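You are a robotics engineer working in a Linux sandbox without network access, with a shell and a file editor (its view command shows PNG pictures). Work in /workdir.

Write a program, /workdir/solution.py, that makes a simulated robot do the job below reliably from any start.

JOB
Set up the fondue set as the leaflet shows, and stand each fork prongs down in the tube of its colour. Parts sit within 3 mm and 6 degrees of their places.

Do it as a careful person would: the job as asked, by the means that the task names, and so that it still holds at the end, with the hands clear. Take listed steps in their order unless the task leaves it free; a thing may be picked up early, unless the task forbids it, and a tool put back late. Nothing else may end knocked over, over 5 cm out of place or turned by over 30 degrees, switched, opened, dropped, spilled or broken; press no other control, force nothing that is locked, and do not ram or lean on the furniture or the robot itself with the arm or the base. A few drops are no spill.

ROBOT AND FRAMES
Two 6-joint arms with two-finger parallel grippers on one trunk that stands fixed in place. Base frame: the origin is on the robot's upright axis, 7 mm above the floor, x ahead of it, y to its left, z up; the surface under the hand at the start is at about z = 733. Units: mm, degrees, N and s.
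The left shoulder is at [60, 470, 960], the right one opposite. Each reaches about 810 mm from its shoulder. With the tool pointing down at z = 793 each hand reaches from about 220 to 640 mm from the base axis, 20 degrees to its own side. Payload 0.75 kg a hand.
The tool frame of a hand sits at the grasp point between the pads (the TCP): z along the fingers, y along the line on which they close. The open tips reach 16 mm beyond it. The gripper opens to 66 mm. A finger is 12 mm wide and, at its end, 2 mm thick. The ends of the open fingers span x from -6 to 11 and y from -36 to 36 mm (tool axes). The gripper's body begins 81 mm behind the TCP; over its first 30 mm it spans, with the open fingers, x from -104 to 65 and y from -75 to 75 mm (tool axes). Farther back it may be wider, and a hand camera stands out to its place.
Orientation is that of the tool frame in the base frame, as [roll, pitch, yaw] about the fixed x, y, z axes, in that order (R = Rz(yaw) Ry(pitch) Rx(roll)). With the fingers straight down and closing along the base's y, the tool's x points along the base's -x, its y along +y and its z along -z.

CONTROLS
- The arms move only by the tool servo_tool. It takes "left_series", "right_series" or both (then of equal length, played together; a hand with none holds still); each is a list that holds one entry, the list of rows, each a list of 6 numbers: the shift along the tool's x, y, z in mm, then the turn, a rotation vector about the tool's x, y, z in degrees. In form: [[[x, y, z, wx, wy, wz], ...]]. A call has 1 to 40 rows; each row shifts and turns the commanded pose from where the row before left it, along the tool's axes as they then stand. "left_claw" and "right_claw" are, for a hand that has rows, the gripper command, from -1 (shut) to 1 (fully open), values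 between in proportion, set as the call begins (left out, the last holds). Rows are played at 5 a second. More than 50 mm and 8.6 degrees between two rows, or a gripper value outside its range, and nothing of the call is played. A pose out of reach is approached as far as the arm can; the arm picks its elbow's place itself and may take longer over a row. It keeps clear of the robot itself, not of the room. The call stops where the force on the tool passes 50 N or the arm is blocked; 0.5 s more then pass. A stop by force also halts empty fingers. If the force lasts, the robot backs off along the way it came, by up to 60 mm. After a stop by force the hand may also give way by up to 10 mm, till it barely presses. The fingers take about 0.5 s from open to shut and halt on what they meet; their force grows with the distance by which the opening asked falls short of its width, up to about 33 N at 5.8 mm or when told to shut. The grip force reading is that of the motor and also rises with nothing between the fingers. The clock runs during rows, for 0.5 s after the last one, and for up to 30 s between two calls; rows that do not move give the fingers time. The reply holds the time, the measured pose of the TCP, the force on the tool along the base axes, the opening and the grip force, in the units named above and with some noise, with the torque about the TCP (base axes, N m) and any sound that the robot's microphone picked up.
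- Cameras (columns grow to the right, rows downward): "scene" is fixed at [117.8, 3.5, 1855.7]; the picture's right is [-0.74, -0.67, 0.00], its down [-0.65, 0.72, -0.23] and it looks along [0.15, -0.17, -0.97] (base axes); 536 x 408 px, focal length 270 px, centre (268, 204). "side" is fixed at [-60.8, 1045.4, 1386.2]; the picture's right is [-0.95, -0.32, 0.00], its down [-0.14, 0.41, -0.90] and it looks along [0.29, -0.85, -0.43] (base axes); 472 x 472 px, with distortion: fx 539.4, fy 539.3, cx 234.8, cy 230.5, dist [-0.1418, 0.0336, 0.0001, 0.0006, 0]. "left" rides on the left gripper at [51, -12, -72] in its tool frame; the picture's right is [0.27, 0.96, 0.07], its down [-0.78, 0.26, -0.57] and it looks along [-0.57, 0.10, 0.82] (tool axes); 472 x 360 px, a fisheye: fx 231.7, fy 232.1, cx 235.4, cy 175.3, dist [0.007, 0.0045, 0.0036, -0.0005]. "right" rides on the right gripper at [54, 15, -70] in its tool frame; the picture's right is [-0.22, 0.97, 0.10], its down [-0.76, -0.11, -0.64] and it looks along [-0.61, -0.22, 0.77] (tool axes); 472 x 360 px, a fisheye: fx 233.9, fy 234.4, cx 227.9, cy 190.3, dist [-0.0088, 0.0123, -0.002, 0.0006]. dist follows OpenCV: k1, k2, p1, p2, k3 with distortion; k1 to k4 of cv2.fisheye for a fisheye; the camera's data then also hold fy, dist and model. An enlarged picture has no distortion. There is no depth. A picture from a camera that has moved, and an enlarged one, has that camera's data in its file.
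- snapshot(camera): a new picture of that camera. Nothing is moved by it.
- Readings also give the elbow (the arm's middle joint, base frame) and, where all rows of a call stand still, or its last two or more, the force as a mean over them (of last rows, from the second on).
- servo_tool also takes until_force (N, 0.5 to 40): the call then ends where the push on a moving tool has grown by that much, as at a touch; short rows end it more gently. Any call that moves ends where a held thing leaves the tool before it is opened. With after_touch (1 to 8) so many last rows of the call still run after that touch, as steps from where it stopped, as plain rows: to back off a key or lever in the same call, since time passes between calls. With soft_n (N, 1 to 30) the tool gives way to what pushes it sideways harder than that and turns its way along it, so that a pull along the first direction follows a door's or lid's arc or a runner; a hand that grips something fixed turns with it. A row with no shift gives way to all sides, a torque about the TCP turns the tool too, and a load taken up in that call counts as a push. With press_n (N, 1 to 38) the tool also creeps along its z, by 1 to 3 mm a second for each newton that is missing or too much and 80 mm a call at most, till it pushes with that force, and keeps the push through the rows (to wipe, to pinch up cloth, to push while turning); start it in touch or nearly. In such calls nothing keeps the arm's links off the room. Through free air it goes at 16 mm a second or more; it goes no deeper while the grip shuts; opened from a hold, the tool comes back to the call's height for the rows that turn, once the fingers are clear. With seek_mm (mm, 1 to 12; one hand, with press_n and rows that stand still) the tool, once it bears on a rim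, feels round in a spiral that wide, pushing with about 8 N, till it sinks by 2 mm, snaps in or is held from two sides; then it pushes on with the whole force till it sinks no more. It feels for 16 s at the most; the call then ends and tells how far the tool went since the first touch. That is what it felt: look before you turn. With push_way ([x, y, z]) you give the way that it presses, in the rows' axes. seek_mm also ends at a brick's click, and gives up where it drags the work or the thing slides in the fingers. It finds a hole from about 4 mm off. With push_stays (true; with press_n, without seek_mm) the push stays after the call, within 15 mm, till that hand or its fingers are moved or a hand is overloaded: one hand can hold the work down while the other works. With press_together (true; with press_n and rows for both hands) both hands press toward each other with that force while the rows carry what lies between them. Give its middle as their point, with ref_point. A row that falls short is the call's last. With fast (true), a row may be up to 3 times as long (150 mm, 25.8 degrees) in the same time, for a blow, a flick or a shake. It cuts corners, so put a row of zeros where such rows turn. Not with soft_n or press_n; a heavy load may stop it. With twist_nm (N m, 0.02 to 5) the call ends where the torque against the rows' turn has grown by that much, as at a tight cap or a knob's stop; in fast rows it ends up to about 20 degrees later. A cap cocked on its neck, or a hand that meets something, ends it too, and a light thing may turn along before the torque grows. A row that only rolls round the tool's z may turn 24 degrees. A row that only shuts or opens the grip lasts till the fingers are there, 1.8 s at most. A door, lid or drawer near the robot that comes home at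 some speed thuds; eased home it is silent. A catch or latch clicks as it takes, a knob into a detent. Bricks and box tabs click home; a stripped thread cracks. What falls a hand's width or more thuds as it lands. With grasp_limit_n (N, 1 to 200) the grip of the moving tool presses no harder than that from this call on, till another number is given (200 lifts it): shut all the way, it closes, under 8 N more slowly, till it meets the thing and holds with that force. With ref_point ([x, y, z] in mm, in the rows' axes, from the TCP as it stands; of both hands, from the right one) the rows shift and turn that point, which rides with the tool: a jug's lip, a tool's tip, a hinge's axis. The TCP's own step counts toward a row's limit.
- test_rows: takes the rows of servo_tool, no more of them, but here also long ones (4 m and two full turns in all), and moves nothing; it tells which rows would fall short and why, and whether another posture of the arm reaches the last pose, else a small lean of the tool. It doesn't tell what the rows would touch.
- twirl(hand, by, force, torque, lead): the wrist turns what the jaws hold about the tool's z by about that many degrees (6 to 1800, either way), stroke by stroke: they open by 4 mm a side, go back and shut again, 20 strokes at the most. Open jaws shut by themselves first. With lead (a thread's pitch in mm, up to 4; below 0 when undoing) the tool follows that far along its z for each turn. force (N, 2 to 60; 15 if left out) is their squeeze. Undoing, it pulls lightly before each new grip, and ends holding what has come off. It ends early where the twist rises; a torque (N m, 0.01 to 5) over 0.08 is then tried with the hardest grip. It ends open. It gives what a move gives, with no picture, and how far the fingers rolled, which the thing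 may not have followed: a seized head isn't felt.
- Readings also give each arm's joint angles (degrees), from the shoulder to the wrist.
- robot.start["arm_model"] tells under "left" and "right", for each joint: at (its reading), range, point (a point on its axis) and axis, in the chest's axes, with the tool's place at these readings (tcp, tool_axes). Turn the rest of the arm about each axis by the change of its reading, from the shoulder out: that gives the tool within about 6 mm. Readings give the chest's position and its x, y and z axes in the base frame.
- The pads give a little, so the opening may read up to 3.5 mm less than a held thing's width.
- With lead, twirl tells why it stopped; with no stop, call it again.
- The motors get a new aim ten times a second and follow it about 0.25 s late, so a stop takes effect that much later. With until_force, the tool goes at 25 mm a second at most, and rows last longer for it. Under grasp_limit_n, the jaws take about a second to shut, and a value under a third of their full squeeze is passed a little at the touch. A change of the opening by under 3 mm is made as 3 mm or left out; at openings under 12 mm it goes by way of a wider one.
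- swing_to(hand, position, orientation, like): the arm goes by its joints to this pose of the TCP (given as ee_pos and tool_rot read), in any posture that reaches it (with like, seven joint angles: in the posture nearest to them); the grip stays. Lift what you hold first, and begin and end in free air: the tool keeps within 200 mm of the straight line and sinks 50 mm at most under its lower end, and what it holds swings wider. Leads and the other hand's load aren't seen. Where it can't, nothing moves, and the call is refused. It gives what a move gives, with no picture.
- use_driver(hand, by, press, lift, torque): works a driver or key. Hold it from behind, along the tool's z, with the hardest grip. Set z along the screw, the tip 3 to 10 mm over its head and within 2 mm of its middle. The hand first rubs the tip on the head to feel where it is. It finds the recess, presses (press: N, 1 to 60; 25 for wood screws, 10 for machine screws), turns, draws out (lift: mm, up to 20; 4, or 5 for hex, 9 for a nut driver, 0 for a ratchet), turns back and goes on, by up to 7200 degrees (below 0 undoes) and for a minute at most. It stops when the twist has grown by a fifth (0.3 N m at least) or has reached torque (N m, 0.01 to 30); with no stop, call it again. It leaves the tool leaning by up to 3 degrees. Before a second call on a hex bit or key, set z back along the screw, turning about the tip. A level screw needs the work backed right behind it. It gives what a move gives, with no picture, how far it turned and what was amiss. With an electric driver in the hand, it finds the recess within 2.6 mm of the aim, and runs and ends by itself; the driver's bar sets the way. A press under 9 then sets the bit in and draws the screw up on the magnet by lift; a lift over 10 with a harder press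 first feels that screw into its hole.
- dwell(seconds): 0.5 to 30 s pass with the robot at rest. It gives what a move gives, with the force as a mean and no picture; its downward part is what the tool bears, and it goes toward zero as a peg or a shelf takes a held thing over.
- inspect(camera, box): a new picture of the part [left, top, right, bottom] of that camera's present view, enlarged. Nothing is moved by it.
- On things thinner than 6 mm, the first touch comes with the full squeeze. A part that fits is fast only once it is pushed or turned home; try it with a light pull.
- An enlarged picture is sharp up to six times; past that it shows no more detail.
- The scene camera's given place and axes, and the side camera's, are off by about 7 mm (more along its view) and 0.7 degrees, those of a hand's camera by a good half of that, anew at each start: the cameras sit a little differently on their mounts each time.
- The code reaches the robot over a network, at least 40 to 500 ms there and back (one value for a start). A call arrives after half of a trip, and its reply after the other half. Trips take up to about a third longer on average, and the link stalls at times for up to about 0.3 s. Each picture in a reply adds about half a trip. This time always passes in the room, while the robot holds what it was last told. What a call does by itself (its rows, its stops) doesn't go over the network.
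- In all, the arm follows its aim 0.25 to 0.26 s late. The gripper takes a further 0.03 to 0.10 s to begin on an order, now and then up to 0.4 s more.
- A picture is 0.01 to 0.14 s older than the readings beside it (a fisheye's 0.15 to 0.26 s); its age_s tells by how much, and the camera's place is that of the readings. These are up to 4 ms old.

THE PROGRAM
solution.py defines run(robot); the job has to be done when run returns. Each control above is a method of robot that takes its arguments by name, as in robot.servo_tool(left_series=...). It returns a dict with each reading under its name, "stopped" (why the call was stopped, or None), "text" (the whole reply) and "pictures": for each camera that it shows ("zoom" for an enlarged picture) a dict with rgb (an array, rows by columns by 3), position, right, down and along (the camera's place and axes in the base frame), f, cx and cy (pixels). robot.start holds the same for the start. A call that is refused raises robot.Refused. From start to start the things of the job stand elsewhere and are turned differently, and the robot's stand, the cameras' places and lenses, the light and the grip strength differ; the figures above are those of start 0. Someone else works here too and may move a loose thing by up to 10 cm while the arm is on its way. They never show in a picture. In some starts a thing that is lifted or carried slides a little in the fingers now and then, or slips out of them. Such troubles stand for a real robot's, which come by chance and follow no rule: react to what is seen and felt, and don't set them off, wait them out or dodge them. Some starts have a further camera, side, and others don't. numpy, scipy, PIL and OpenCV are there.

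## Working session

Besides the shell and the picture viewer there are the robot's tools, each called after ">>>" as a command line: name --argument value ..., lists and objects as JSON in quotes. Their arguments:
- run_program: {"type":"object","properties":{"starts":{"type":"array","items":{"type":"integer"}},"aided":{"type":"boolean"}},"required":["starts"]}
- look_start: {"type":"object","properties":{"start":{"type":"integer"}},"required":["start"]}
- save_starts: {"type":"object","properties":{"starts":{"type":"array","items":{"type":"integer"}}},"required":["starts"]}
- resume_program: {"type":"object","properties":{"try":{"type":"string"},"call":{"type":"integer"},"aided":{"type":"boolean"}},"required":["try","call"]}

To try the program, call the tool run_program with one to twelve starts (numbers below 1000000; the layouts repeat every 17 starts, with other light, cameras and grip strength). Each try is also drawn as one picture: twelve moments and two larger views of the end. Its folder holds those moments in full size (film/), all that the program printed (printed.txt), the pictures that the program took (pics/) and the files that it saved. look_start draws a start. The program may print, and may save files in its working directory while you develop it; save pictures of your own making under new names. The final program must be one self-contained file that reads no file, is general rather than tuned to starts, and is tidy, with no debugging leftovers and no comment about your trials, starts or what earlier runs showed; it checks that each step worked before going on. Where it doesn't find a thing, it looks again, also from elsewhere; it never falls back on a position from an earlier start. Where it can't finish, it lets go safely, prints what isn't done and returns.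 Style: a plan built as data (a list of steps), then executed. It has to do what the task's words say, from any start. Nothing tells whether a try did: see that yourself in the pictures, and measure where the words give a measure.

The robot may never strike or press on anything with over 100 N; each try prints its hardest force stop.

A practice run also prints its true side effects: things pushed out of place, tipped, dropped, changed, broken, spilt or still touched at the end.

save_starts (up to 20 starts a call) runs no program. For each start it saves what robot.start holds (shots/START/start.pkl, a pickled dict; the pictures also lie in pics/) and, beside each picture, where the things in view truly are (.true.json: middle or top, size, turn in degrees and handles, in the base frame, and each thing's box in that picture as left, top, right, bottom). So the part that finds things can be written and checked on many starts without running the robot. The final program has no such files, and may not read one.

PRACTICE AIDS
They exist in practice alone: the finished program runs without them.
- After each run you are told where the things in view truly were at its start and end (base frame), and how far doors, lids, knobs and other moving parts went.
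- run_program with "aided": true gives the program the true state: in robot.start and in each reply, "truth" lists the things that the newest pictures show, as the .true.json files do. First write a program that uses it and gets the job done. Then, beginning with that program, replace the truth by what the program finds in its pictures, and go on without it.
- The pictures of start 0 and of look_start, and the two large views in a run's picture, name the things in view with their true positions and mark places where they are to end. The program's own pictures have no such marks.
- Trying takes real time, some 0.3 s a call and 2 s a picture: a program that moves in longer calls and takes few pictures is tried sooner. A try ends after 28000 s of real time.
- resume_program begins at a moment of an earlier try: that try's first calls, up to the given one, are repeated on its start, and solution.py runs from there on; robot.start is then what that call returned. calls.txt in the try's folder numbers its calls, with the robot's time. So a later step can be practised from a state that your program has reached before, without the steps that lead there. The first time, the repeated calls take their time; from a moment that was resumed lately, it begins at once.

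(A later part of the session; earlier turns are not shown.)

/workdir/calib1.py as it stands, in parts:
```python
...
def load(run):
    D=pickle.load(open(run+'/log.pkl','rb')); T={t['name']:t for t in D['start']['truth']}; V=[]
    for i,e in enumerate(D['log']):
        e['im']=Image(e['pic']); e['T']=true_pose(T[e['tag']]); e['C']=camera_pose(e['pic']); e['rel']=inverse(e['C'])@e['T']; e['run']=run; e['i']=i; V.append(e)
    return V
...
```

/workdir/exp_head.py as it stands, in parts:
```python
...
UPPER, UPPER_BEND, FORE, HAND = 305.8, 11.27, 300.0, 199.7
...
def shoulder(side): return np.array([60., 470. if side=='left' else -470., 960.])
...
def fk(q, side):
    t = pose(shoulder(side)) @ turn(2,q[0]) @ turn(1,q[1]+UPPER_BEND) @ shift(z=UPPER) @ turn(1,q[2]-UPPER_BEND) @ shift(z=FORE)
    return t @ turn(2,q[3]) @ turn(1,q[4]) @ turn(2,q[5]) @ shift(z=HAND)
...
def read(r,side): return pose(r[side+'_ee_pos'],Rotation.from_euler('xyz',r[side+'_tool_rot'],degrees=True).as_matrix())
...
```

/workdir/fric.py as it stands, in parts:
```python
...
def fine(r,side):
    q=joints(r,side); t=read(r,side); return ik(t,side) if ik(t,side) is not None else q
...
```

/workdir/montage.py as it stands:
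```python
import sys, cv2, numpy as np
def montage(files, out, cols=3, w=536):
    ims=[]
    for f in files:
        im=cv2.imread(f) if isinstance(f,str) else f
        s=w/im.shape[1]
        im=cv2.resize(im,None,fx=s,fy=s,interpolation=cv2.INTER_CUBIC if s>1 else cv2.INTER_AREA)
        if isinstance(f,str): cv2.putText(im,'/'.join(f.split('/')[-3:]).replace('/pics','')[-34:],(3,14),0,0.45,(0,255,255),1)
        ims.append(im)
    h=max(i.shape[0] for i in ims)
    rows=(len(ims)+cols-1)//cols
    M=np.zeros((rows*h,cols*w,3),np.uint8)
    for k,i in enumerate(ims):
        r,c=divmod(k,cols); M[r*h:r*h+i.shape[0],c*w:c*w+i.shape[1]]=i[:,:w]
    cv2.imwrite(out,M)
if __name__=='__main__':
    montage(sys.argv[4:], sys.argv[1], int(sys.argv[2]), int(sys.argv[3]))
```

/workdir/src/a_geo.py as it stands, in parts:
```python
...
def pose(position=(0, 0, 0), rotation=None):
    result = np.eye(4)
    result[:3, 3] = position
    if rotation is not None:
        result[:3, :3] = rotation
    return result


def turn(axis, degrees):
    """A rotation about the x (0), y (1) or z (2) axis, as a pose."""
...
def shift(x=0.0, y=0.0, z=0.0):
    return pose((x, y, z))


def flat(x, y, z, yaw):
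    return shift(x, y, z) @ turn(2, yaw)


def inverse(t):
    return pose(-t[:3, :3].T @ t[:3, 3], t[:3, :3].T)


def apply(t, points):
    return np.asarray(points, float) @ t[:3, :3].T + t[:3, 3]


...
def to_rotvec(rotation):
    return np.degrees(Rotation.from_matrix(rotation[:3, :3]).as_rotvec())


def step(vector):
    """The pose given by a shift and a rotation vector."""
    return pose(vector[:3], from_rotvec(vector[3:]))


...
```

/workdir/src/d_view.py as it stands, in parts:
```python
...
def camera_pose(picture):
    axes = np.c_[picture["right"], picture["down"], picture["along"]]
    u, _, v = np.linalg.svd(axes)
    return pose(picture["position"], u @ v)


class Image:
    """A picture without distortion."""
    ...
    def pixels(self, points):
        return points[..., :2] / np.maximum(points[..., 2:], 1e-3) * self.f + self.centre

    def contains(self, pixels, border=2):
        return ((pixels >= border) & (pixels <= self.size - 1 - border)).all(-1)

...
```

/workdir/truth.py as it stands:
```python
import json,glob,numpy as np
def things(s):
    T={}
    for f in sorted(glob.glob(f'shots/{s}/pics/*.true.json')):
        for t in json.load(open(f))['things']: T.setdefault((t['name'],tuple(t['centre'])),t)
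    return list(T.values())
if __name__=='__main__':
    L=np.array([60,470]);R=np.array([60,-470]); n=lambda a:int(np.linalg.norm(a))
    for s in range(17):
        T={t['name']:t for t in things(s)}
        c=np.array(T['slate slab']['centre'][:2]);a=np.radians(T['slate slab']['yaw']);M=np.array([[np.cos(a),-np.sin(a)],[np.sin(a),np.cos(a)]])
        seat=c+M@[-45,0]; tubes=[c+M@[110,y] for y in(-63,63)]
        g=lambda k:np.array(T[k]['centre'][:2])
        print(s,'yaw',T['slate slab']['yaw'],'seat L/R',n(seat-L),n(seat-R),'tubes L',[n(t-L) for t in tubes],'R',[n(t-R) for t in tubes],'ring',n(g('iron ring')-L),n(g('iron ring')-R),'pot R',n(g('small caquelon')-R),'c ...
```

View /workdir/v/m.png

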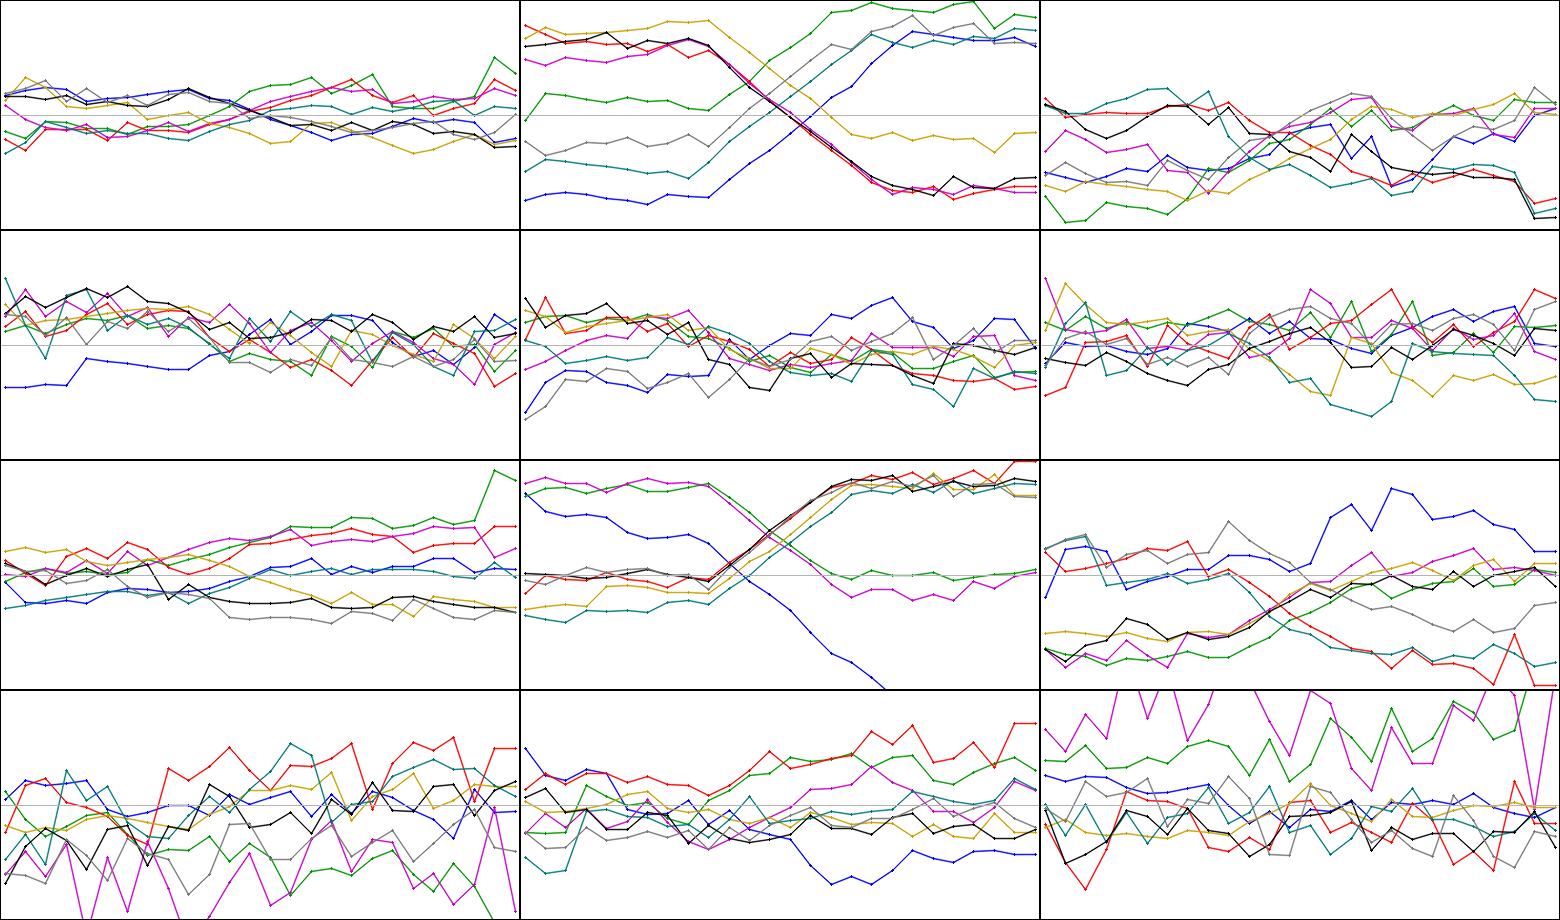

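```bash
cd /workdir && cat > /tmp/c.py <<'E'
import sys; sys.path.insert(0,'/workdir')
from fric import *
for run,side in(('runs/009_start9','left'),('runs/009_start7','right'),('runs/009_start14','right')):
    D=pickle.load(open(run+'/log.pkl','rb')); L=D['log']; n=len(L)//4; print(run,side)
    for i,e in enumerate(L):
        if i%n in(0,3,11,25,27):
            c=fk(e['cmd'][side],side); t=read(e['r'],side)
            print('%-5s'%e['tag'],np.round(e['cmd'][side]).astype(int),'lag',e['cmd'][side]-fine(e['r'],side),'xyz',(c-t)[:3,3].round(1),'rot',to_rotvec(c[:3,:3]@t[:3,:3].T).round(1))
print(open('runs/009_start9/calls.txt').read()[1500:2600])
E
python3 /tmp/c.py
```

```text
runs/009_start9 left
far   [-13  43  37   0  99  22] lag [-0.14 -0.52 -0.5   0.04  0.06  0.37] xyz [ 0.6 -1.4  7.5] rot [-0.2 -0.9 -0.5]
big   [-18  48  42   5 104  27] lag [-0.28 -0.41  0.27  0.26  0.3   0.25] xyz [-2.  -1.2  2.9] rot [ 0.2  0.1 -0.5]
on    [-18  48  42   5 104  27] lag [-0.18 -0.91  0.2  -0.   -0.2  -0.  ] xyz [ 0.2 -1.7  7.1] rot [-0.3 -0.9 -0.2]
back  [-17  45  40   3 103  25] lag [ 0.03 -3.48  0.47  0.17 -0.48 -0.09] xyz [ 1.4  0.5 29.4] rot [-0.8 -3.4  0.1]
rest  [-15  43  38   1 101  23] lag [ 0.06 -3.35  0.25 -0.07 -0.52 -0.03] xyz [ 0.6  0.2 30.1] rot [-1.  -3.5  0.1]
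far   [  9 -26 135  -7  41  13] lag [ 0.72 -1.48  0.02 -0.89  0.07  1.08] xyz [-0.8  1.7  7.9] rot [-0.1 -1.5  0.1]
big   [  4 -21 130  -2  36  18] lag [ 0.02 -0.04 -0.83 -0.15 -0.29  0.46] xyz [4.7 0.2 6.5] rot [ 0.2 -1.2 -0.3]
on    [  4 -21 130  -1  36  18] lag [ 0.16  0.03 -0.86 -0.48  0.05  0.61] xyz [3.8 0.2 5.7] rot [-0.1 -0.8 -0.2]
back  [  5 -24 131  -4  37  16] lag [ 0.57 -1.39 -0.1  -0.85  0.43  0.78] xyz [-1.8  1.4  8.1] rot [-0.3 -1.1  0.2]
rest  [  7 -26 133  -6  39  14] lag [ 0.98 -1.32  0.03 -1.26  0.36  1.5 ] xyz [-2.   2.4  6.7] rot [-0.3 -1.   0.1]
far   [ 13 -13 140 -52  45  96] lag [ 0.63  0.11  0.07 -0.2   0.87  0.45] xyz [-1.8  0.9 -0.4] rot [-0.5  0.4 -0.2]
big   [  8 -18 144 -57  40  92] lag [ 0.02 -1.41  0.03  0.2   0.33 -0.6 ] xyz [-0.6 -0.5  6.6] rot [-0.1 -0.9  0.1]
on    [  7 -19 145 -58  39  91] lag [ 0.   -1.48  0.06  0.25  0.1  -0.49] xyz [-0.3  0.   6.7] rot [ 0.1 -1.1  0.1]
back  [  8 -15 144 -56  41  93] lag [ 0.33  0.03 -0.62  0.03  0.39  0.24] xyz [3.  1.3 3.2] rot [-0.  -0.5 -0.1]
rest  [ 10 -13 142 -54  43  95] lag [ 0.5   0.37 -1.15  0.59  0.85 -0.19] xyz [4.2 2.3 3.5] rot [-0.  -0.2 -0.3]
far   [-13 -18 130   6  30 -10] lag [-0.02 -1.56 -0.72 -0.03 -0.17  0.31] xyz [ 3.3 -1.  15.1] rot [-0.4 -2.4 -0.3]
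big   [-18 -13 126   1  25  -5] lag [-0.02  0.13 -0.96 -0.48 -0.09  0.56] xyz [ 4.3 -2.3  6.2] rot [-0.4 -0.8 -0.2]
on    [-20 -11 124   0  24  -3] lag [ 0.26 -0.01 -0.62 -1.47 -0.46  1.67] xyz [ 3.7 -1.5  5.6] rot [-0.6 -0.9 -0.4]
back  [-19 -15 126   2  25  -5] lag [ 0.5  -1.61  0.07 -0.83 -0.02  1.14] xyz [-0.8  2.7 10.8] rot [-0.5 -1.5 -0. ]
rest  [-17 -17 128   4  27  -7] lag [ 0.28 -1.36 -0.   -1.11  0.16  1.37] xyz [-1.4  0.6  8.7] rot [-0.5 -1.1 -0.3]
runs/009_start7 right
far   [  2  -8 116  -1  70  15] lag [ 0.28 -0.13  0.11  0.03 -0.25  0.11] xyz [0.2 1.6 0.2] rot [ 0.  -0.3  0.2]
big   [  7  -4 111   4  75  20] lag [ 0.39 -0.03 -0.79  0.21  0.3   0.64] xyz [2.5 3.2 4.1] rot [ 0.2 -0.5 -0.3]
on    [  7  -3 110   4  75  21] lag [ 0.02  0.08 -0.82  0.41  0.18  0.17] xyz [3.3 1.9 3.6] rot [ 0.4 -0.5 -0.3]
back  [  6  -7 112   2  73  19] lag [-0.2  -1.99  0.22  0.07 -0.24 -0.41] xyz [-0.9 -1.   9.9] rot [ 0.3 -2.   0.2]
rest  [  4  -9 114   0  71  17] lag [-0.27 -1.67  0.01  0.08  0.03 -0.33] xyz [-0.7 -1.2  9.1] rot [ 0.2 -1.6  0. ]
far   [10 18 95  2 34 -4] lag [ 0.02 -0.24 -0.81  0.26 -0.32 -0.83] xyz [4.9 1.5 8.3] rot [ 0.  -1.4  0.6]
big   [  5  13 100   7  39   1] lag [-0.29 -2.09  0.02  0.2  -0.01  0.22] xyz [ 1.  -2.  18.1] rot [ 0.5 -2.  -0.6]
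on    [  4  13 100   8  40   2] lag [-0.27 -2.14 -0.22  0.18  0.19  0.12] xyz [ 1.7 -1.7 19.6] rot [ 0.4 -2.1 -0.4]
back  [ 5 16 98  5 38  0] lag [-0.01 -0.2  -0.6   0.14 -0.35 -0.32] xyz [4.4 0.6 6.1] rot [ 0.1 -1.2  0.2]
rest  [ 7 18 96  3 36 -2] lag [ 0.07 -0.08 -0.97  0.26 -0.3  -0.59] xyz [5.9 1.9 7.5] rot [ 0.1 -1.4  0.5]
far   [  1  21  80  30  64 -69] lag [-0.1  -0.52 -0.43  0.24 -0.13 -0.12] xyz [ 2.2 -0.3  7.7] rot [ 0.2 -1.1 -0.1]
big   [  5  26  85  35  69 -74] lag [ 0.19 -0.29  0.04  0.51  0.19 -0.18] xyz [-0.9  3.   3.2] rot [ 0.5 -0.2  0.3]
on    [  6  27  86  36  70 -75] lag [ 0.27 -0.31  0.08  0.34 -0.15 -0.2 ] xyz [-0.2  3.   2.7] rot [ 0.3 -0.4  0.2]
back  [  5  24  84  34  69 -73] lag [-0.2  -2.55 -0.67  0.29 -0.05 -0.11] xyz [ 4.9 -0.5 25.4] rot [ 0.6 -3.3 -0.2]
rest  [  3  22  82  32  67 -71] lag [-0.33 -2.38 -1.07  0.12 -0.03  0.15] xyz [ 5.4 -2.2 26.9] rot [ 0.3 -3.4 -0.5]
far   [ -4  -4 111   0  67  -4] lag [ 0.04 -2.    0.39 -0.46 -0.12  0.94] xyz [-1.9 -1.1 10. ] rot [-0.5 -1.7 -0.8]
big   [  1  -8 107   5  62  -9] lag [ 0.28 -2.04 -0.49  0.29 -0.64  0.07] xyz [ 1.7  2.7 17.4] rot [ 0.4 -3.2  0.1]
on    [  3 -10 105   7  60 -11] lag [ 0.23 -1.89 -0.44  0.27 -0.54 -0.3 ] xyz [ 0.2  2.3 16.6] rot [ 0.3 -2.9  0.4]
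back  [  2  -7 107   5  62  -9] lag [-0.26 -0.29 -0.06  0.05 -0.07 -0.06] xyz [ 0.3 -1.6  2.4] rot [ 0.  -0.4 -0.2]
rest  [  0  -5 109   3  64  -7] lag [ 0.   -0.28  0.11 -0.17  0.05  0.45] xyz [-0.8 -0.5  1.1] rot [-0.1 -0.1 -0.4]
runs/009_start14 right
far   [ -6   2 116  35  39 -62] lag [ 0.26  0.07 -0.15  0.13 -0.19 -0.26] xyz [1.3 1.8 0.7] rot [-0.1 -0.3  0.3]
big   [-11  -3 111  30  34 -57] lag [-0.38 -1.86 -0.99  0.31 -0.2  -0.09] xyz [ 2.9 -3.4 22.5] rot [-0.4 -3.  -0.5]
on    [-11  -3 111  30  33 -57] lag [-0.09 -1.89 -0.5   0.37 -0.17 -0.03] xyz [ 0.7 -0.5 19.3] rot [-0.2 -2.6 -0.3]
back  [-10   0 113  32  35 -59] lag [ 0.18  0.06 -0.19 -0.16 -0.02  0.5 ] xyz [0.9 1.  0.7] rot [ 0.1 -0.  -0.1]
rest  [ -8   2 115  34  37 -61] lag [ 0.32 -0.13  0.26  0.17 -0.12  0.19] xyz [-0.9  2.7 -0.3] rot [0.2 0.1 0. ]
far   [  8  13  90   9  66 -41] lag [ 0.51 -0.16 -0.8  -0.44  0.17  0.62] xyz [2.4 3.  5.5] rot [-0.2 -0.7  0. ]
big   [  3   8  95  14  71 -46] lag [-0.18 -2.28  0.36  0.47  0.04 -0.19] xyz [-2.3  0.1 15. ] rot [ 0.6 -1.9 -0.1]
on    [  3   8  96  15  71 -47] lag [-0.05 -2.13  0.13  0.11  0.12  0.05] xyz [-1.7 -0.1 14.7] rot [ 0.2 -1.9 -0.1]
back  [  4  11  94  13  70 -45] lag [ 0.32 -0.07 -0.68 -0.33 -0.28  0.44] xyz [3.8 1.5 4. ] rot [-0.2 -0.9 -0.1]
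rest  [  6  13  92  11  68 -43] lag [ 0.31  0.02 -0.97 -0.23 -0.26  0.24] xyz [5.2 2.1 5.1] rot [-0.1 -1.2  0.1]
far   [-13  29  74  13  61 -39] lag [-0.09 -0.16 -0.87  0.15 -0.31  0.22] xyz [ 4.8 -1.6  7.2] rot [-0.1 -1.3 -0.4]
big   [-18  34  69   8  66 -44] lag [-0.18  0.06 -1.22 -0.26  0.35 -0.09] xyz [ 3.4 -3.6  6.2] rot [-0.5 -0.7  0. ]
on    [-18  34  68   8  67 -45] lag [-0.03 -0.5  -0.3  -0.26 -0.28 -0.21] xyz [ 2.2 -2.   6.6] rot [-0.6 -1.   0.2]
back  [-18  31  69  10  65 -42] lag [ 0.29 -2.69  0.13  0.22 -0.47  0.01] xyz [ 3.3  2.5 25.5] rot [-0.7 -2.9  0.2]
rest  [-16  29  71  12  63 -40] lag [ 0.23 -2.48 -0.2   0.34 -0.26  0.25] xyz [ 3.3  2.3 25.3] rot [-0.4 -2.9 -0.1]
far   [  3 -25 141  -7  34  13] lag [ 0.34 -1.29  0.37 -0.72 -0.75  0.93] xyz [0.7 0.6 5.6] rot [-0.1 -1.7 -0.1]
big   [ -2 -30 137 -12  39   8] lag [-0.19 -1.22 -0.95 -0.06  0.26 -0.53] xyz [ 2.6 -1.4 12.5] rot [-0.4 -1.8  0.2]
on    [ -4 -32 135 -14  41   7] lag [-0.28 -1.2  -0.77 -0.1  -0.01 -0.31] xyz [ 1.8 -1.8 11.9] rot [-0.4 -1.9 -0. ]
back  [ -3 -28 137 -12  39   9] lag [ 0.15  0.31 -0.02  0.05 -0.32  0.09] xyz [ 1.3  1.  -0.9] rot [ 0.1 -0.   0.1]
rest  [ -1 -26 139 -10  37  11] lag [ 0.11  0.13  0.05  0.23 -0.26 -0.2 ] xyz [ 0.6  1.2 -0.6] rot [ 0.1 -0.1  0.2]
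 servo_tool
76 97.2 s servo_tool
77 98.3 s servo_tool
78 99.1 s servo_tool
79 100.0 s servo_tool
80 101.0 s servo_tool
81 101.8 s servo_tool
82 102.7 s servo_tool
83 103.5 s servo_tool
84 104.4 s servo_tool
85 105.2 s servo_tool
86 106.1 s servo_tool
87 107.0 s servo_tool
88 107.8 s servo_tool
89 108.7 s servo_tool
90 109.6 s servo_tool
91 110.5 s servo_tool
92 111.3 s servo_tool
93 112.1 s servo_tool
94 113.1 s servo_tool
95 113.9 s servo_tool
96 115.0 s servo_tool
97 115.9 s servo_tool
98 116.7 s servo_tool
99 117.7 s servo_tool
100 118.8 s servo_tool
101 120.7 s servo_tool
102 129.3 s servo_tool
103 136.0 s servo_tool
104 136.8 s servo_tool
105 137.9 s servo_tool
106 138.9 s servo_tool
107 139.7 s servo_tool
108 140.8 s servo_tool
109 141.6 s servo_tool
110 142.4 s servo_tool
111 143.5 s servo_tool
112 144.3 s servo_tool
113 145.2 s servo_tool
114 146.0 s servo_tool
115 146.9 s servo_tool
116 147.7 s servo_tool
117 148.6 s servo_tool
118 149.4 s servo_tool
119 150.2 s servo_tool
120 151.1 s servo_tool
121 151.9 s servo_tool
122 152.8 s servo_tool
123 153.6 s servo_tool
124 154.4 s
```

```bash
cd /workdir && cat > /tmp/c.py <<'E'
import sys; sys.path.insert(0,'/workdir')
from fric import *
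def frames(q,side):
    a=pose(shoulder(side))@turn(2,q[0]); b=a@turn(1,q[1]+UPPER_BEND); c=b@shift(z=UPPER)@turn(1,q[2]-UPPER_BEND); d=c@shift(z=FORE)@turn(2,q[3]); e=d@turn(1,q[4]); f=e@turn(2,q[5])
    return [a,b,c,d,e,f],[2,1,1,2,1,2]
def grav(q,side):
    F,ax=frames(q,side); m=[(1,apply(F[1],[0,0,200]),.8),(2,apply(F[2],[0,0,150]),.6),(5,apply(F[5],[-10,0,75]),.8)]
    return np.array([sum(np.cross(p-F[j][:3,3],[0,0,-9.81*k])@F[j][:3,ax[j]]/1000 for l,p,k in m if l>=j) for j in range(6)])
def jac(q,side):
    F,ax=frames(q,side); p=fk(q,side)[:3,3]
    return np.array([np.r_[np.cross(f[:3,a],p-f[:3,3]),f[:3,a]] for f,a in zip(F,ax)]).T
for run in sorted(glob.glob('runs/009_*')):
  D=pickle.load(open(run+'/log.pkl','rb')); L=D['log']; n=len(L)//4
  for side in('left','right'):
    T=[];G=[];A=[];b=[]
    for i,e in enumerate(L):
        q=fine(e['r'],side); J=jac(q,side); r=e['r']
        T.append(J.T@np.r_[np.array(r[side+'_wrist_force'])/1000,r[side+'_moment']]); G.append(e['cmd'][side]-q)
        if i%n in(3,5,8,11,26):
            d=np.sign(e['cmd'][side]-L[i-1]['cmd'][side]); g=grav(q,side); W=np.diag([np.pi/180/.7]*3+[1/.3]*3)@J
            A.append(W@np.c_[np.diag(d),np.diag(g)[:,1:3],np.diag(d*abs(g))[:,1:3],np.eye(6)[:,1:3]]); b.append(W@G[-1])
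    T=np.array(T);G=np.array(G); A=np.vstack(A); b=np.concatenate(b); x=np.linalg.solve(A.T@A+np.eye(12)*3,A.T@b)
    print(run[-7:],side[0],'Nm/deg',np.array([np.polyfit(G[:,j],T[:,j],1)[0] for j in range(6)]),'corr',np.array([np.corrcoef(G[:,j],T[:,j])[0,1] for j in range(6)]),'tau sd',T.std(0))
    print('      dir',x[:6],'g',x[6:8],'dir*g',x[8:10],'const',x[10:],'rms %.2f'%np.std(A@x-b))
print(grav(np.array([0,20,80,0,60,0.]),'left'),grav(np.array([0,-10,120,0,60,0.]),'left'))
E
python3 /tmp/c.py
```

```text
start14 l Nm/deg [ 0.22 -0.19 -7.16 -0.36  0.18  0.  ] corr [ 0.07 -0.15 -0.81 -0.34  0.02  0.02] tau sd [0.49 1.32 3.91 0.29 2.31 0.05]
      dir [ 0.17  0.61 -0.35  0.22  0.24  0.09] g [-0.2  -0.11] dir*g [0.1  0.24] const [-0.13 -0.01] rms 0.68
start14 r Nm/deg [-0.89 -0.63 -6.9  -0.04 -0.29 -0.07] corr [-0.32 -0.35 -0.78 -0.04 -0.03 -0.37] tau sd [0.54 1.68 3.48 0.25 2.14 0.05]
      dir [0.14 0.6  0.78 0.19 0.18 0.17] g [-0.17 -0.07] dir*g [ 0.08 -0.1 ] const [-0.16 -0.15] rms 0.98
start15 l Nm/deg [-1.78 -1.56 -3.99  0.01 -1.24 -0.03] corr [-0.31 -0.77 -0.65  0.01 -0.23 -0.2 ] tau sd [1.   1.75 2.44 0.32 1.53 0.06]
      dir [0.16 0.36 0.54 0.06 0.22 0.14] g [-0.16 -0.04] dir*g [ 0.11 -0.03] const [-0.51 -0.24] rms 1.02
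start15 r Nm/deg [ 0.15 -0.75 -6.47 -0.33  2.21 -0.02] corr [ 0.08 -0.49 -0.81 -0.5   0.37 -0.19] tau sd [0.31 1.37 3.01 0.21 1.64 0.05]
      dir [0.11 0.78 0.32 0.16 0.13 0.08] g [-0.22 -0.09] dir*g [0.05 0.02] const [ 0.05 -0.13] rms 0.81
_start7 l Nm/deg [-3.03 -1.53 -5.52 -0.4  -1.26 -0.02] corr [-0.53 -0.75 -0.64 -0.31 -0.18 -0.09] tau sd [1.16 2.06 2.96 0.32 1.73 0.05]
      dir [ 0.2   0.59 -0.26  0.21  0.25  0.15] g [-0.18  0.09] dir*g [0.08 0.2 ] const [-0.14 -0.64] rms 0.84
_start7 r Nm/deg [-0.81 -1.1  -6.8  -0.32 -1.57 -0.08] corr [-0.31 -0.62 -0.84 -0.25 -0.22 -0.46] tau sd [0.46 1.56 3.03 0.29 1.7  0.05]
      dir [0.21 0.48 0.07 0.26 0.2  0.17] g [-0.2   0.05] dir*g [0.09 0.11] const [-0.07 -0.56] rms 0.74
_start9 l Nm/deg [-1.3  -0.34 -4.22  0.15 -0.77 -0.02] corr [-0.39 -0.27 -0.6   0.26 -0.13 -0.21] tau sd [0.87 1.25 3.5  0.28 2.22 0.05]
      dir [ 0.11  0.65 -0.15 -0.    0.04  0.21] g [-0.18 -0.07] dir*g [0.05 0.2 ] const [-0.28 -0.08] rms 1.04
_start9 r Nm/deg [-0.61 -1.33 -5.74 -0.12  2.9  -0.1 ] corr [-0.16 -0.75 -0.85 -0.1   0.47 -0.38] tau sd [0.8  1.35 2.53 0.42 1.12 0.06]
      dir [0.15 0.32 0.4  0.25 0.1  0.15] g [-0.2  -0.24] dir*g [ 0.13 -0.01] const [-0.12  0.44] rms 0.82
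[0.   6.46 3.46 0.   0.28 0.  ] [0.   3.35 3.22 0.   0.18 0.  ]
```

```bash
cd /workdir && cat > fing.py <<'E'
import pickle
for f in('src/a_geo.py','src/b_shape.py','src/d_view.py'): exec(open(f).read())
exec(open('exp_head.py').read().split('def run')[0])
from montage import montage
CAM={(13,'right'):[0.13,-1.8,-7.8,.68,.04,.13],(13,'left'):[1.73,.86,1.38,-.4,-.03,-.06],(4,'right'):[-2.39,2.32,-2.49,-.01,.13,-.06],(4,'left'):[2.62,.7,.89,-.01,.04,.07]}
def views():
    for s in(13,4):
        for e in pickle.load(open(f'runs/007_start{s}/log.pkl','rb'))['log'][:10]:
            side=e['camera']; e['mount']=inverse(read(e['read'],side))@camera_pose(e['pic'])@step(np.array(CAM[s,side])); e['o']=e['read'][side+'_opening']; e['im']=Image(e['pic']); yield e
if __name__=='__main__':
    V=list(views()); ims=[]
    for i in(5,6,7,9,11,13):
        e=V[i]; im=e['im']; out=cv2.resize(im.rgb[...,::-1],None,fx=2,fy=2,interpolation=cv2.INTER_CUBIC); out=(255*(out/255.)**.6).astype('u1')
        for s in(-1,1):
            for z in(16,0,-20,-40):
              for x in(-5,0,5):
                u=(im.pixels(apply(inverse(e['mount']),[x,s*e['o']/2,z]))+.5)*2; cv2.circle(out,tuple(u.astype(int).tolist()),3,(0,0,255) if z==16 else(0,255,0),-1)
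        ims.append(out)
    montage(ims,'v/m.png',3,600)
E
python3 fing.py
```

```text
(no output)
```

View /workdir/v/m.png

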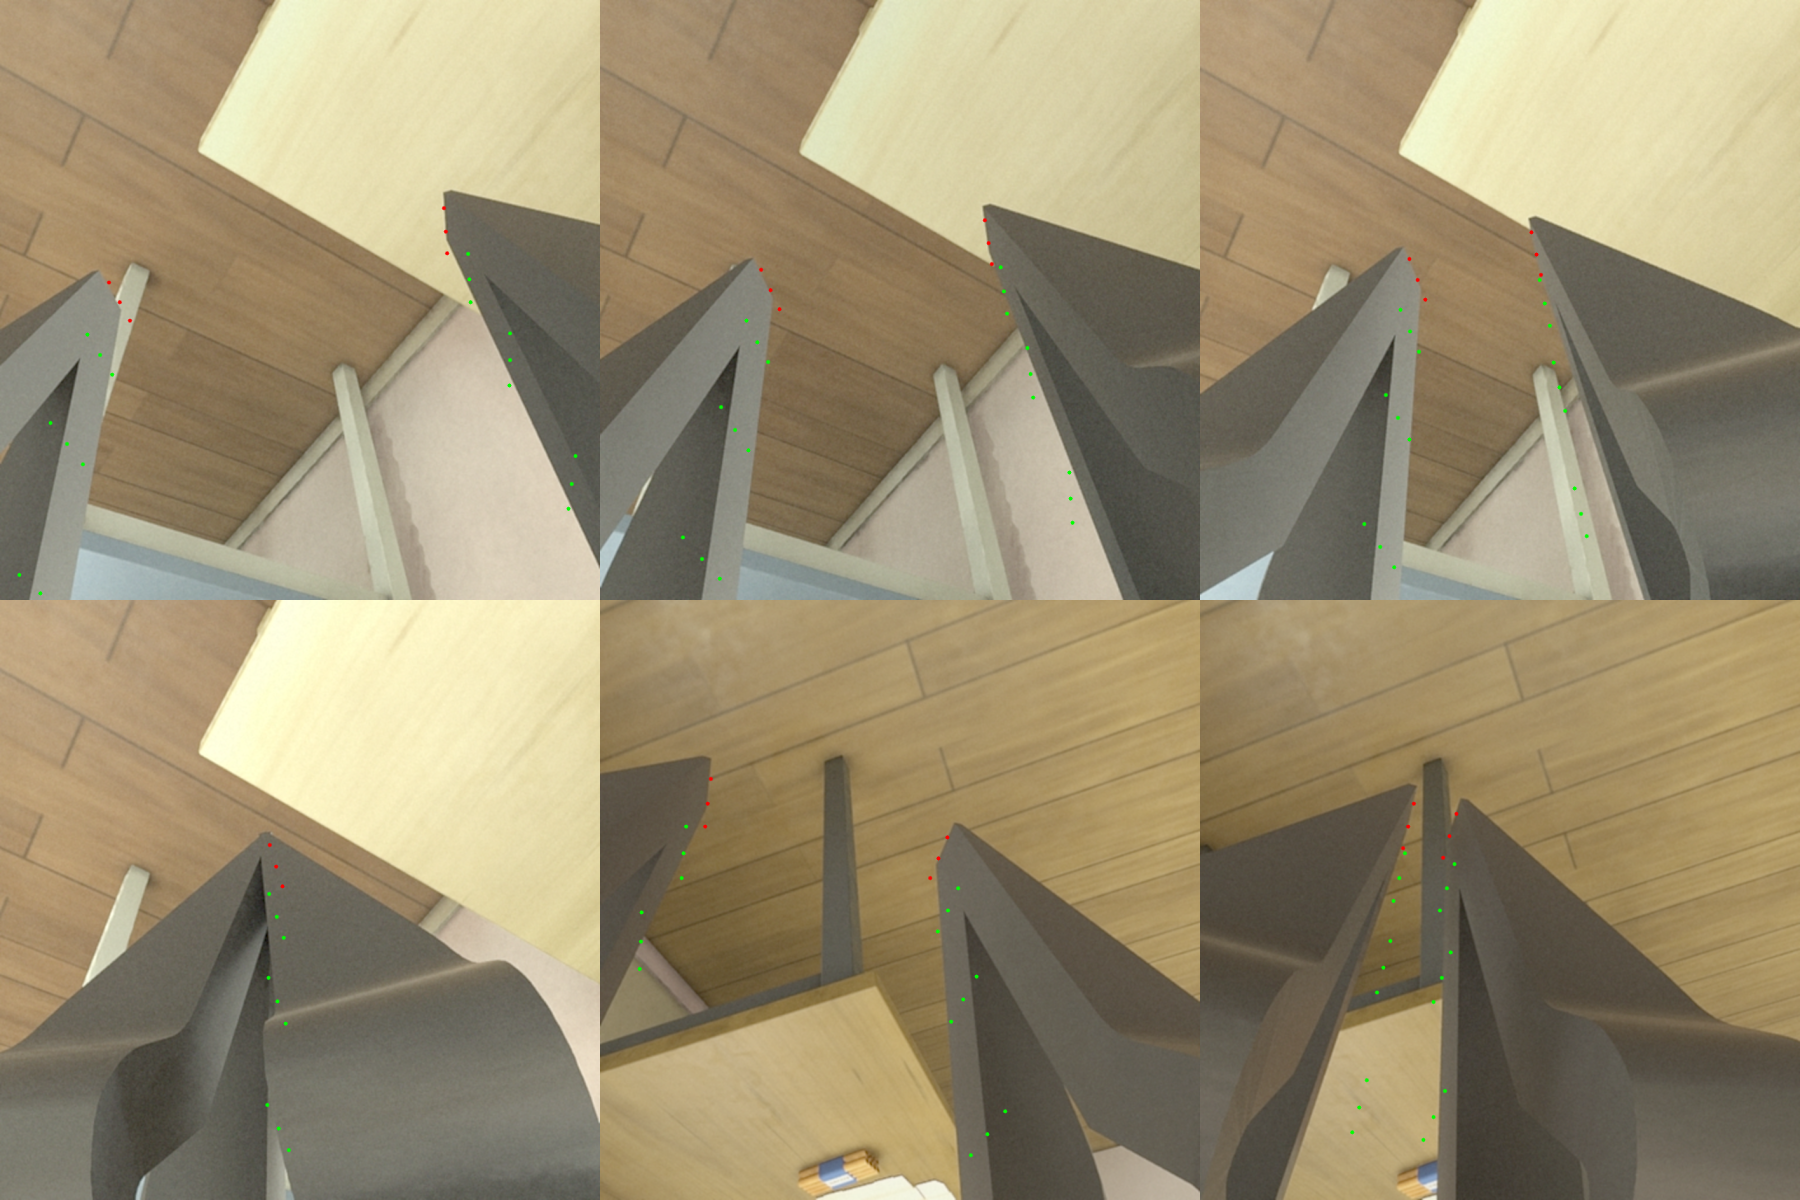

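```bash
cd /workdir && cat > /tmp/c.py <<'E'
import sys; sys.path.insert(0,'/workdir')
from fing import *
import glob
ims=[]
for run in sorted(glob.glob('runs/009_*')):
    D=pickle.load(open(run+'/log.pkl','rb'))
    X,Y=np.meshgrid(np.arange(1000,100,-1.),np.arange(700,-800,-1.),indexing='ij'); out=np.zeros(X.shape+(3,),'u1')
    for t in D['tiles']:
        im=Image(t); u=im.pixels(apply(inverse(camera_pose(t)),np.stack([X,Y,0*X+735],-1))); ok=im.contains(u,0)
        out[ok]=cv2.remap(im.rgb[...,::-1].copy(),u.astype('f'),None,1)[ok]
    ims.append(out); print(run,t['position'],t['rgb'].shape)
montage(ims,'v/m.png',2,950)
E
python3 /tmp/c.py
```

```text
runs/009_start14 [ 232.   -11.6 1859.3] (408, 536, 3)
runs/009_start15 [ 265.7 -124.  1867.6] (408, 536, 3)
runs/009_start7 [ 394.2 -462.5 1800.6] (408, 536, 3)
runs/009_start9 [ 123.3 -380.9 1832.7] (408, 536, 3)
```

View /workdir/v/m.png

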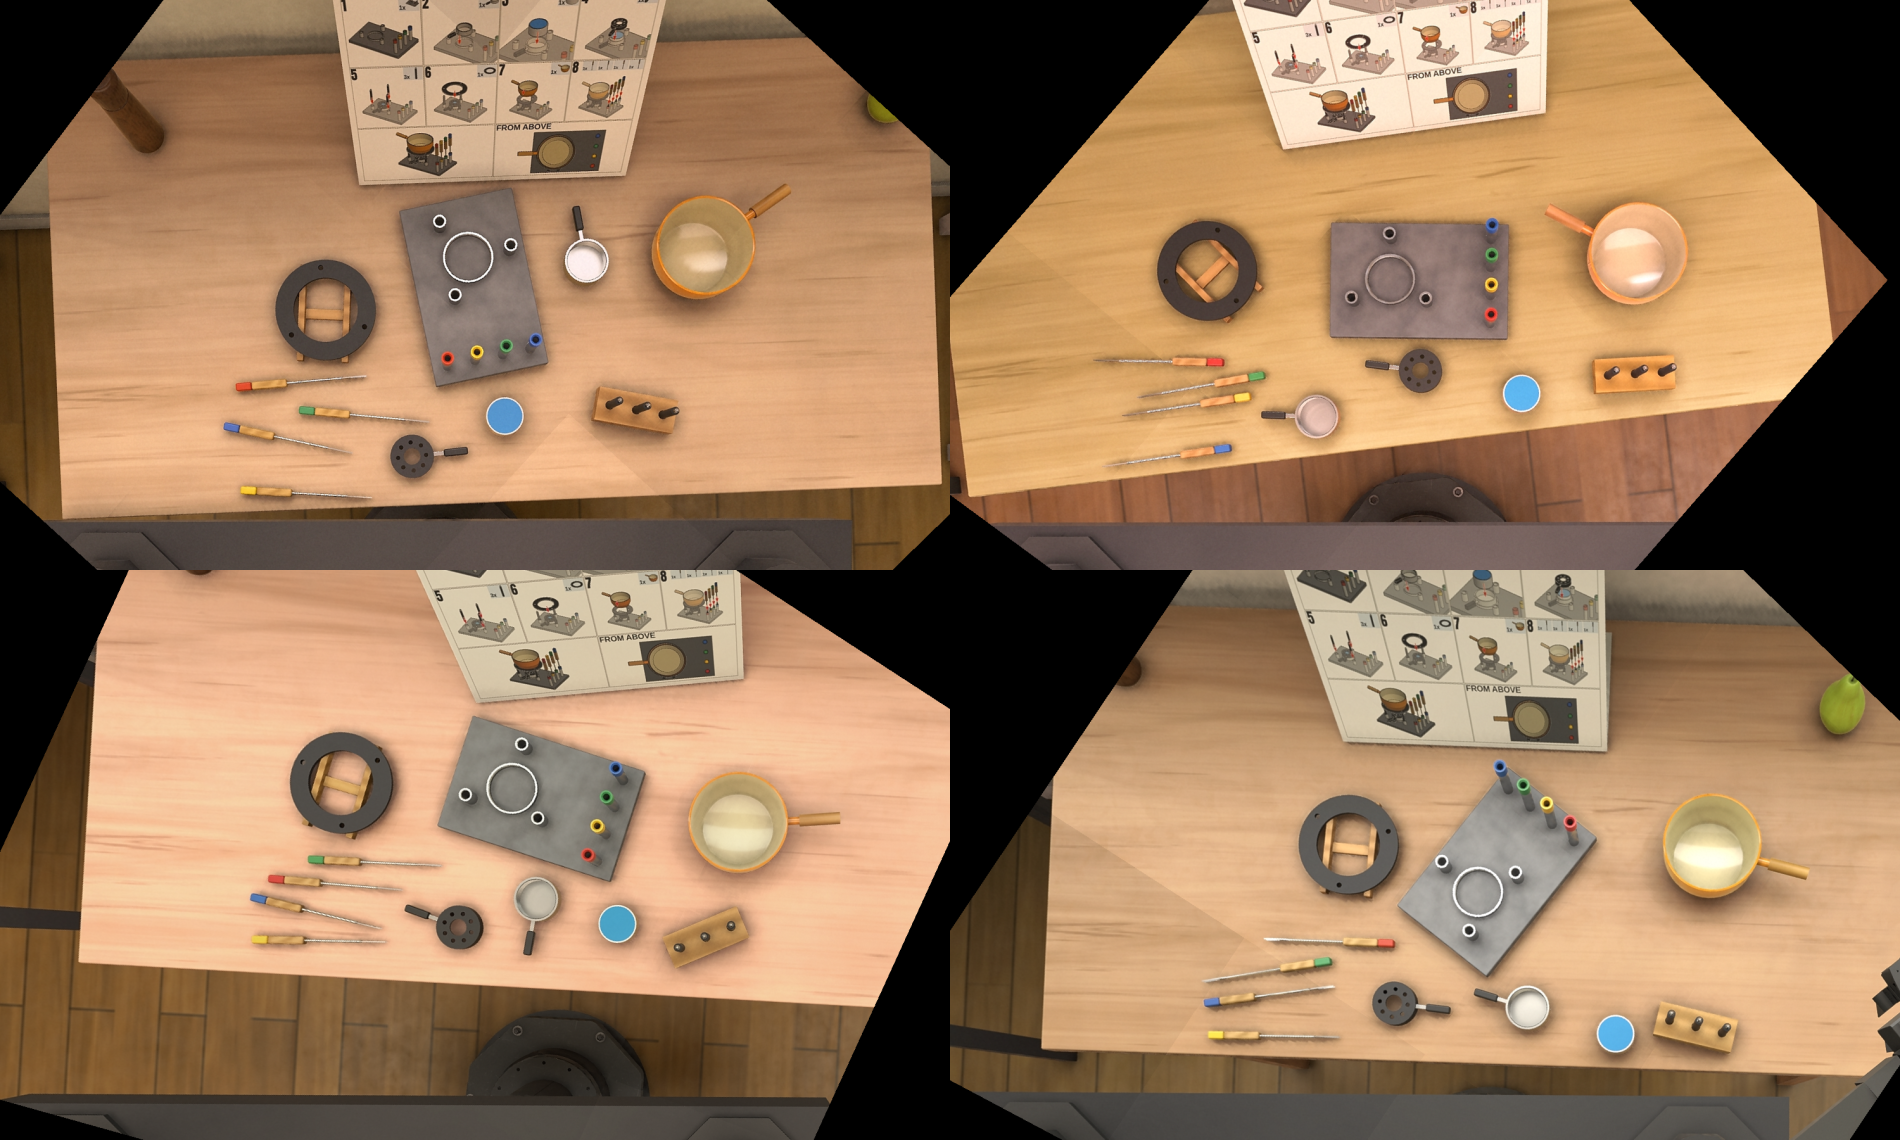

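```bash
cd /workdir && ls shots/*/pics/*side.png | head -20; python3 montage.py v/m.png 3 600 $(ls shots/{0,3,7,9,13,14,15}/pics/*side.png 2>/dev/null | head -3) shots/7/pics/000_scene.png shots/13/pics/000_scene.png shots/2/pics/000_scene.png
```

```text
shots/0/pics/000_side.png
shots/1/pics/000_side.png
shots/10/pics/000_side.png
shots/11/pics/000_side.png
shots/12/pics/000_side.png
shots/13/pics/000_side.png
shots/14/pics/000_side.png
shots/15/pics/000_side.png
shots/16/pics/000_side.png
shots/2/pics/000_side.png
shots/3/pics/000_side.png
shots/4/pics/000_side.png
shots/5/pics/000_side.png
shots/6/pics/000_side.png
shots/7/pics/000_side.png
shots/8/pics/000_side.png
shots/9/pics/000_side.png
```

View /workdir/v/m.png

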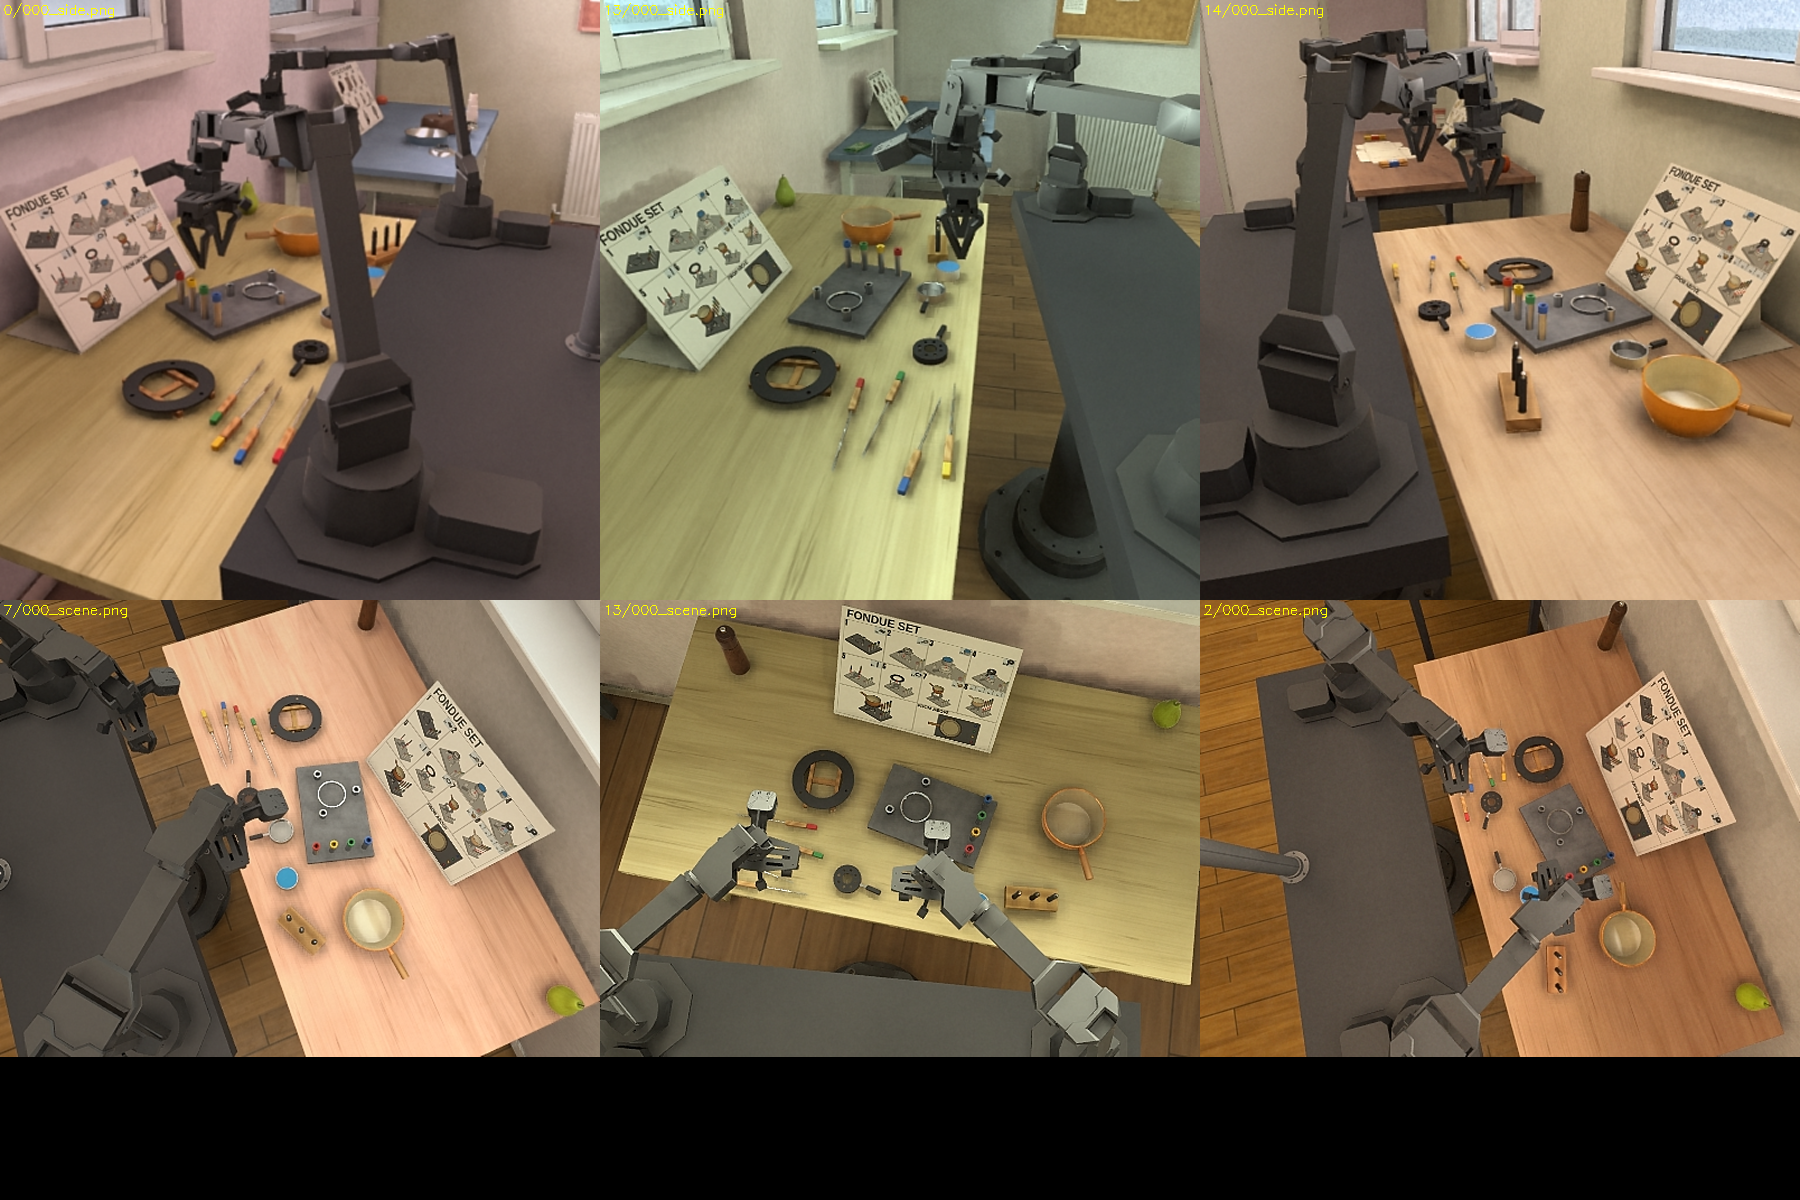

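```bash
cd /workdir && cat > /tmp/c.py <<'E'
import sys; sys.path.insert(0,'/workdir')
from fing import *
import truth
from scipy.optimize import least_squares
def proj(s,cam,X):
    p=pickle.load(open(f'shots/{s}/start.pkl','rb'))['pictures'][cam]; d=apply(inverse(camera_pose(p)),np.array(X,float))
    K=np.array([[p['f'],0,p['cx']],[0,p.get('fy',p['f']),p['cy']],[0,0,1.]])
    return cv2.projectPoints(d.reshape(-1,3),np.zeros(3),np.zeros(3),K,np.array(p.get('dist',[0]*5),float))[0].reshape(-1,2)*600/p['rgb'].shape[1]
def r(x): return np.r_[proj(0,'side',x)[0]-[221,565],proj(2,'scene',x)[0]-[203,55],proj(14,'side',x*[1,-1,1])[0]-[249,537],proj(13,'side',x*[1,-1,1])[0]-[413,196],proj(14,'side',x)[0]-[165,211]]
s=least_squares(r,[180,620,830.],loss='soft_l1'); print('plate corner',s.x,s.fun.round())
obs=[(13,'scene',[[234,111],[392,152],[423,48],[241,6]]),(13,'side',[[98,372],[192,269],[124,166]])]
def corners(x): return apply(flat(x[0],x[1],z0,x[2])@turn(0,x[3]),[[-210,0,0],[210,0,0],[210,x[4],0],[-210,x[4],0]])
z0=[t for t in truth.things(13) if t['name']=='slate slab'][0]['foot_top_z'][0]
s=least_squares(lambda x:np.concatenate([(proj(a,c,corners(x))[:len(u)]-u).ravel() for a,c,u in obs]),[750,-200,-100,60,297.]); print(s.x,s.fun.round(),[t for t in truth.things(13) if t['name']=='leaflet'])
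E
python3 /tmp/c.py
```

```text
plate corner [180.37193213 583.80910681 816.30026788] [ 3.  4. -8. -1.  2. -2.  0.  1.  4. -0.]
[795.79064012 -34.34068652 -99.42150438  61.71157169 295.32807143] [ 1. -1.  1. -3.  1. -0. -0. -1.  2.  3.  1.  1.  2.  1.] []
```

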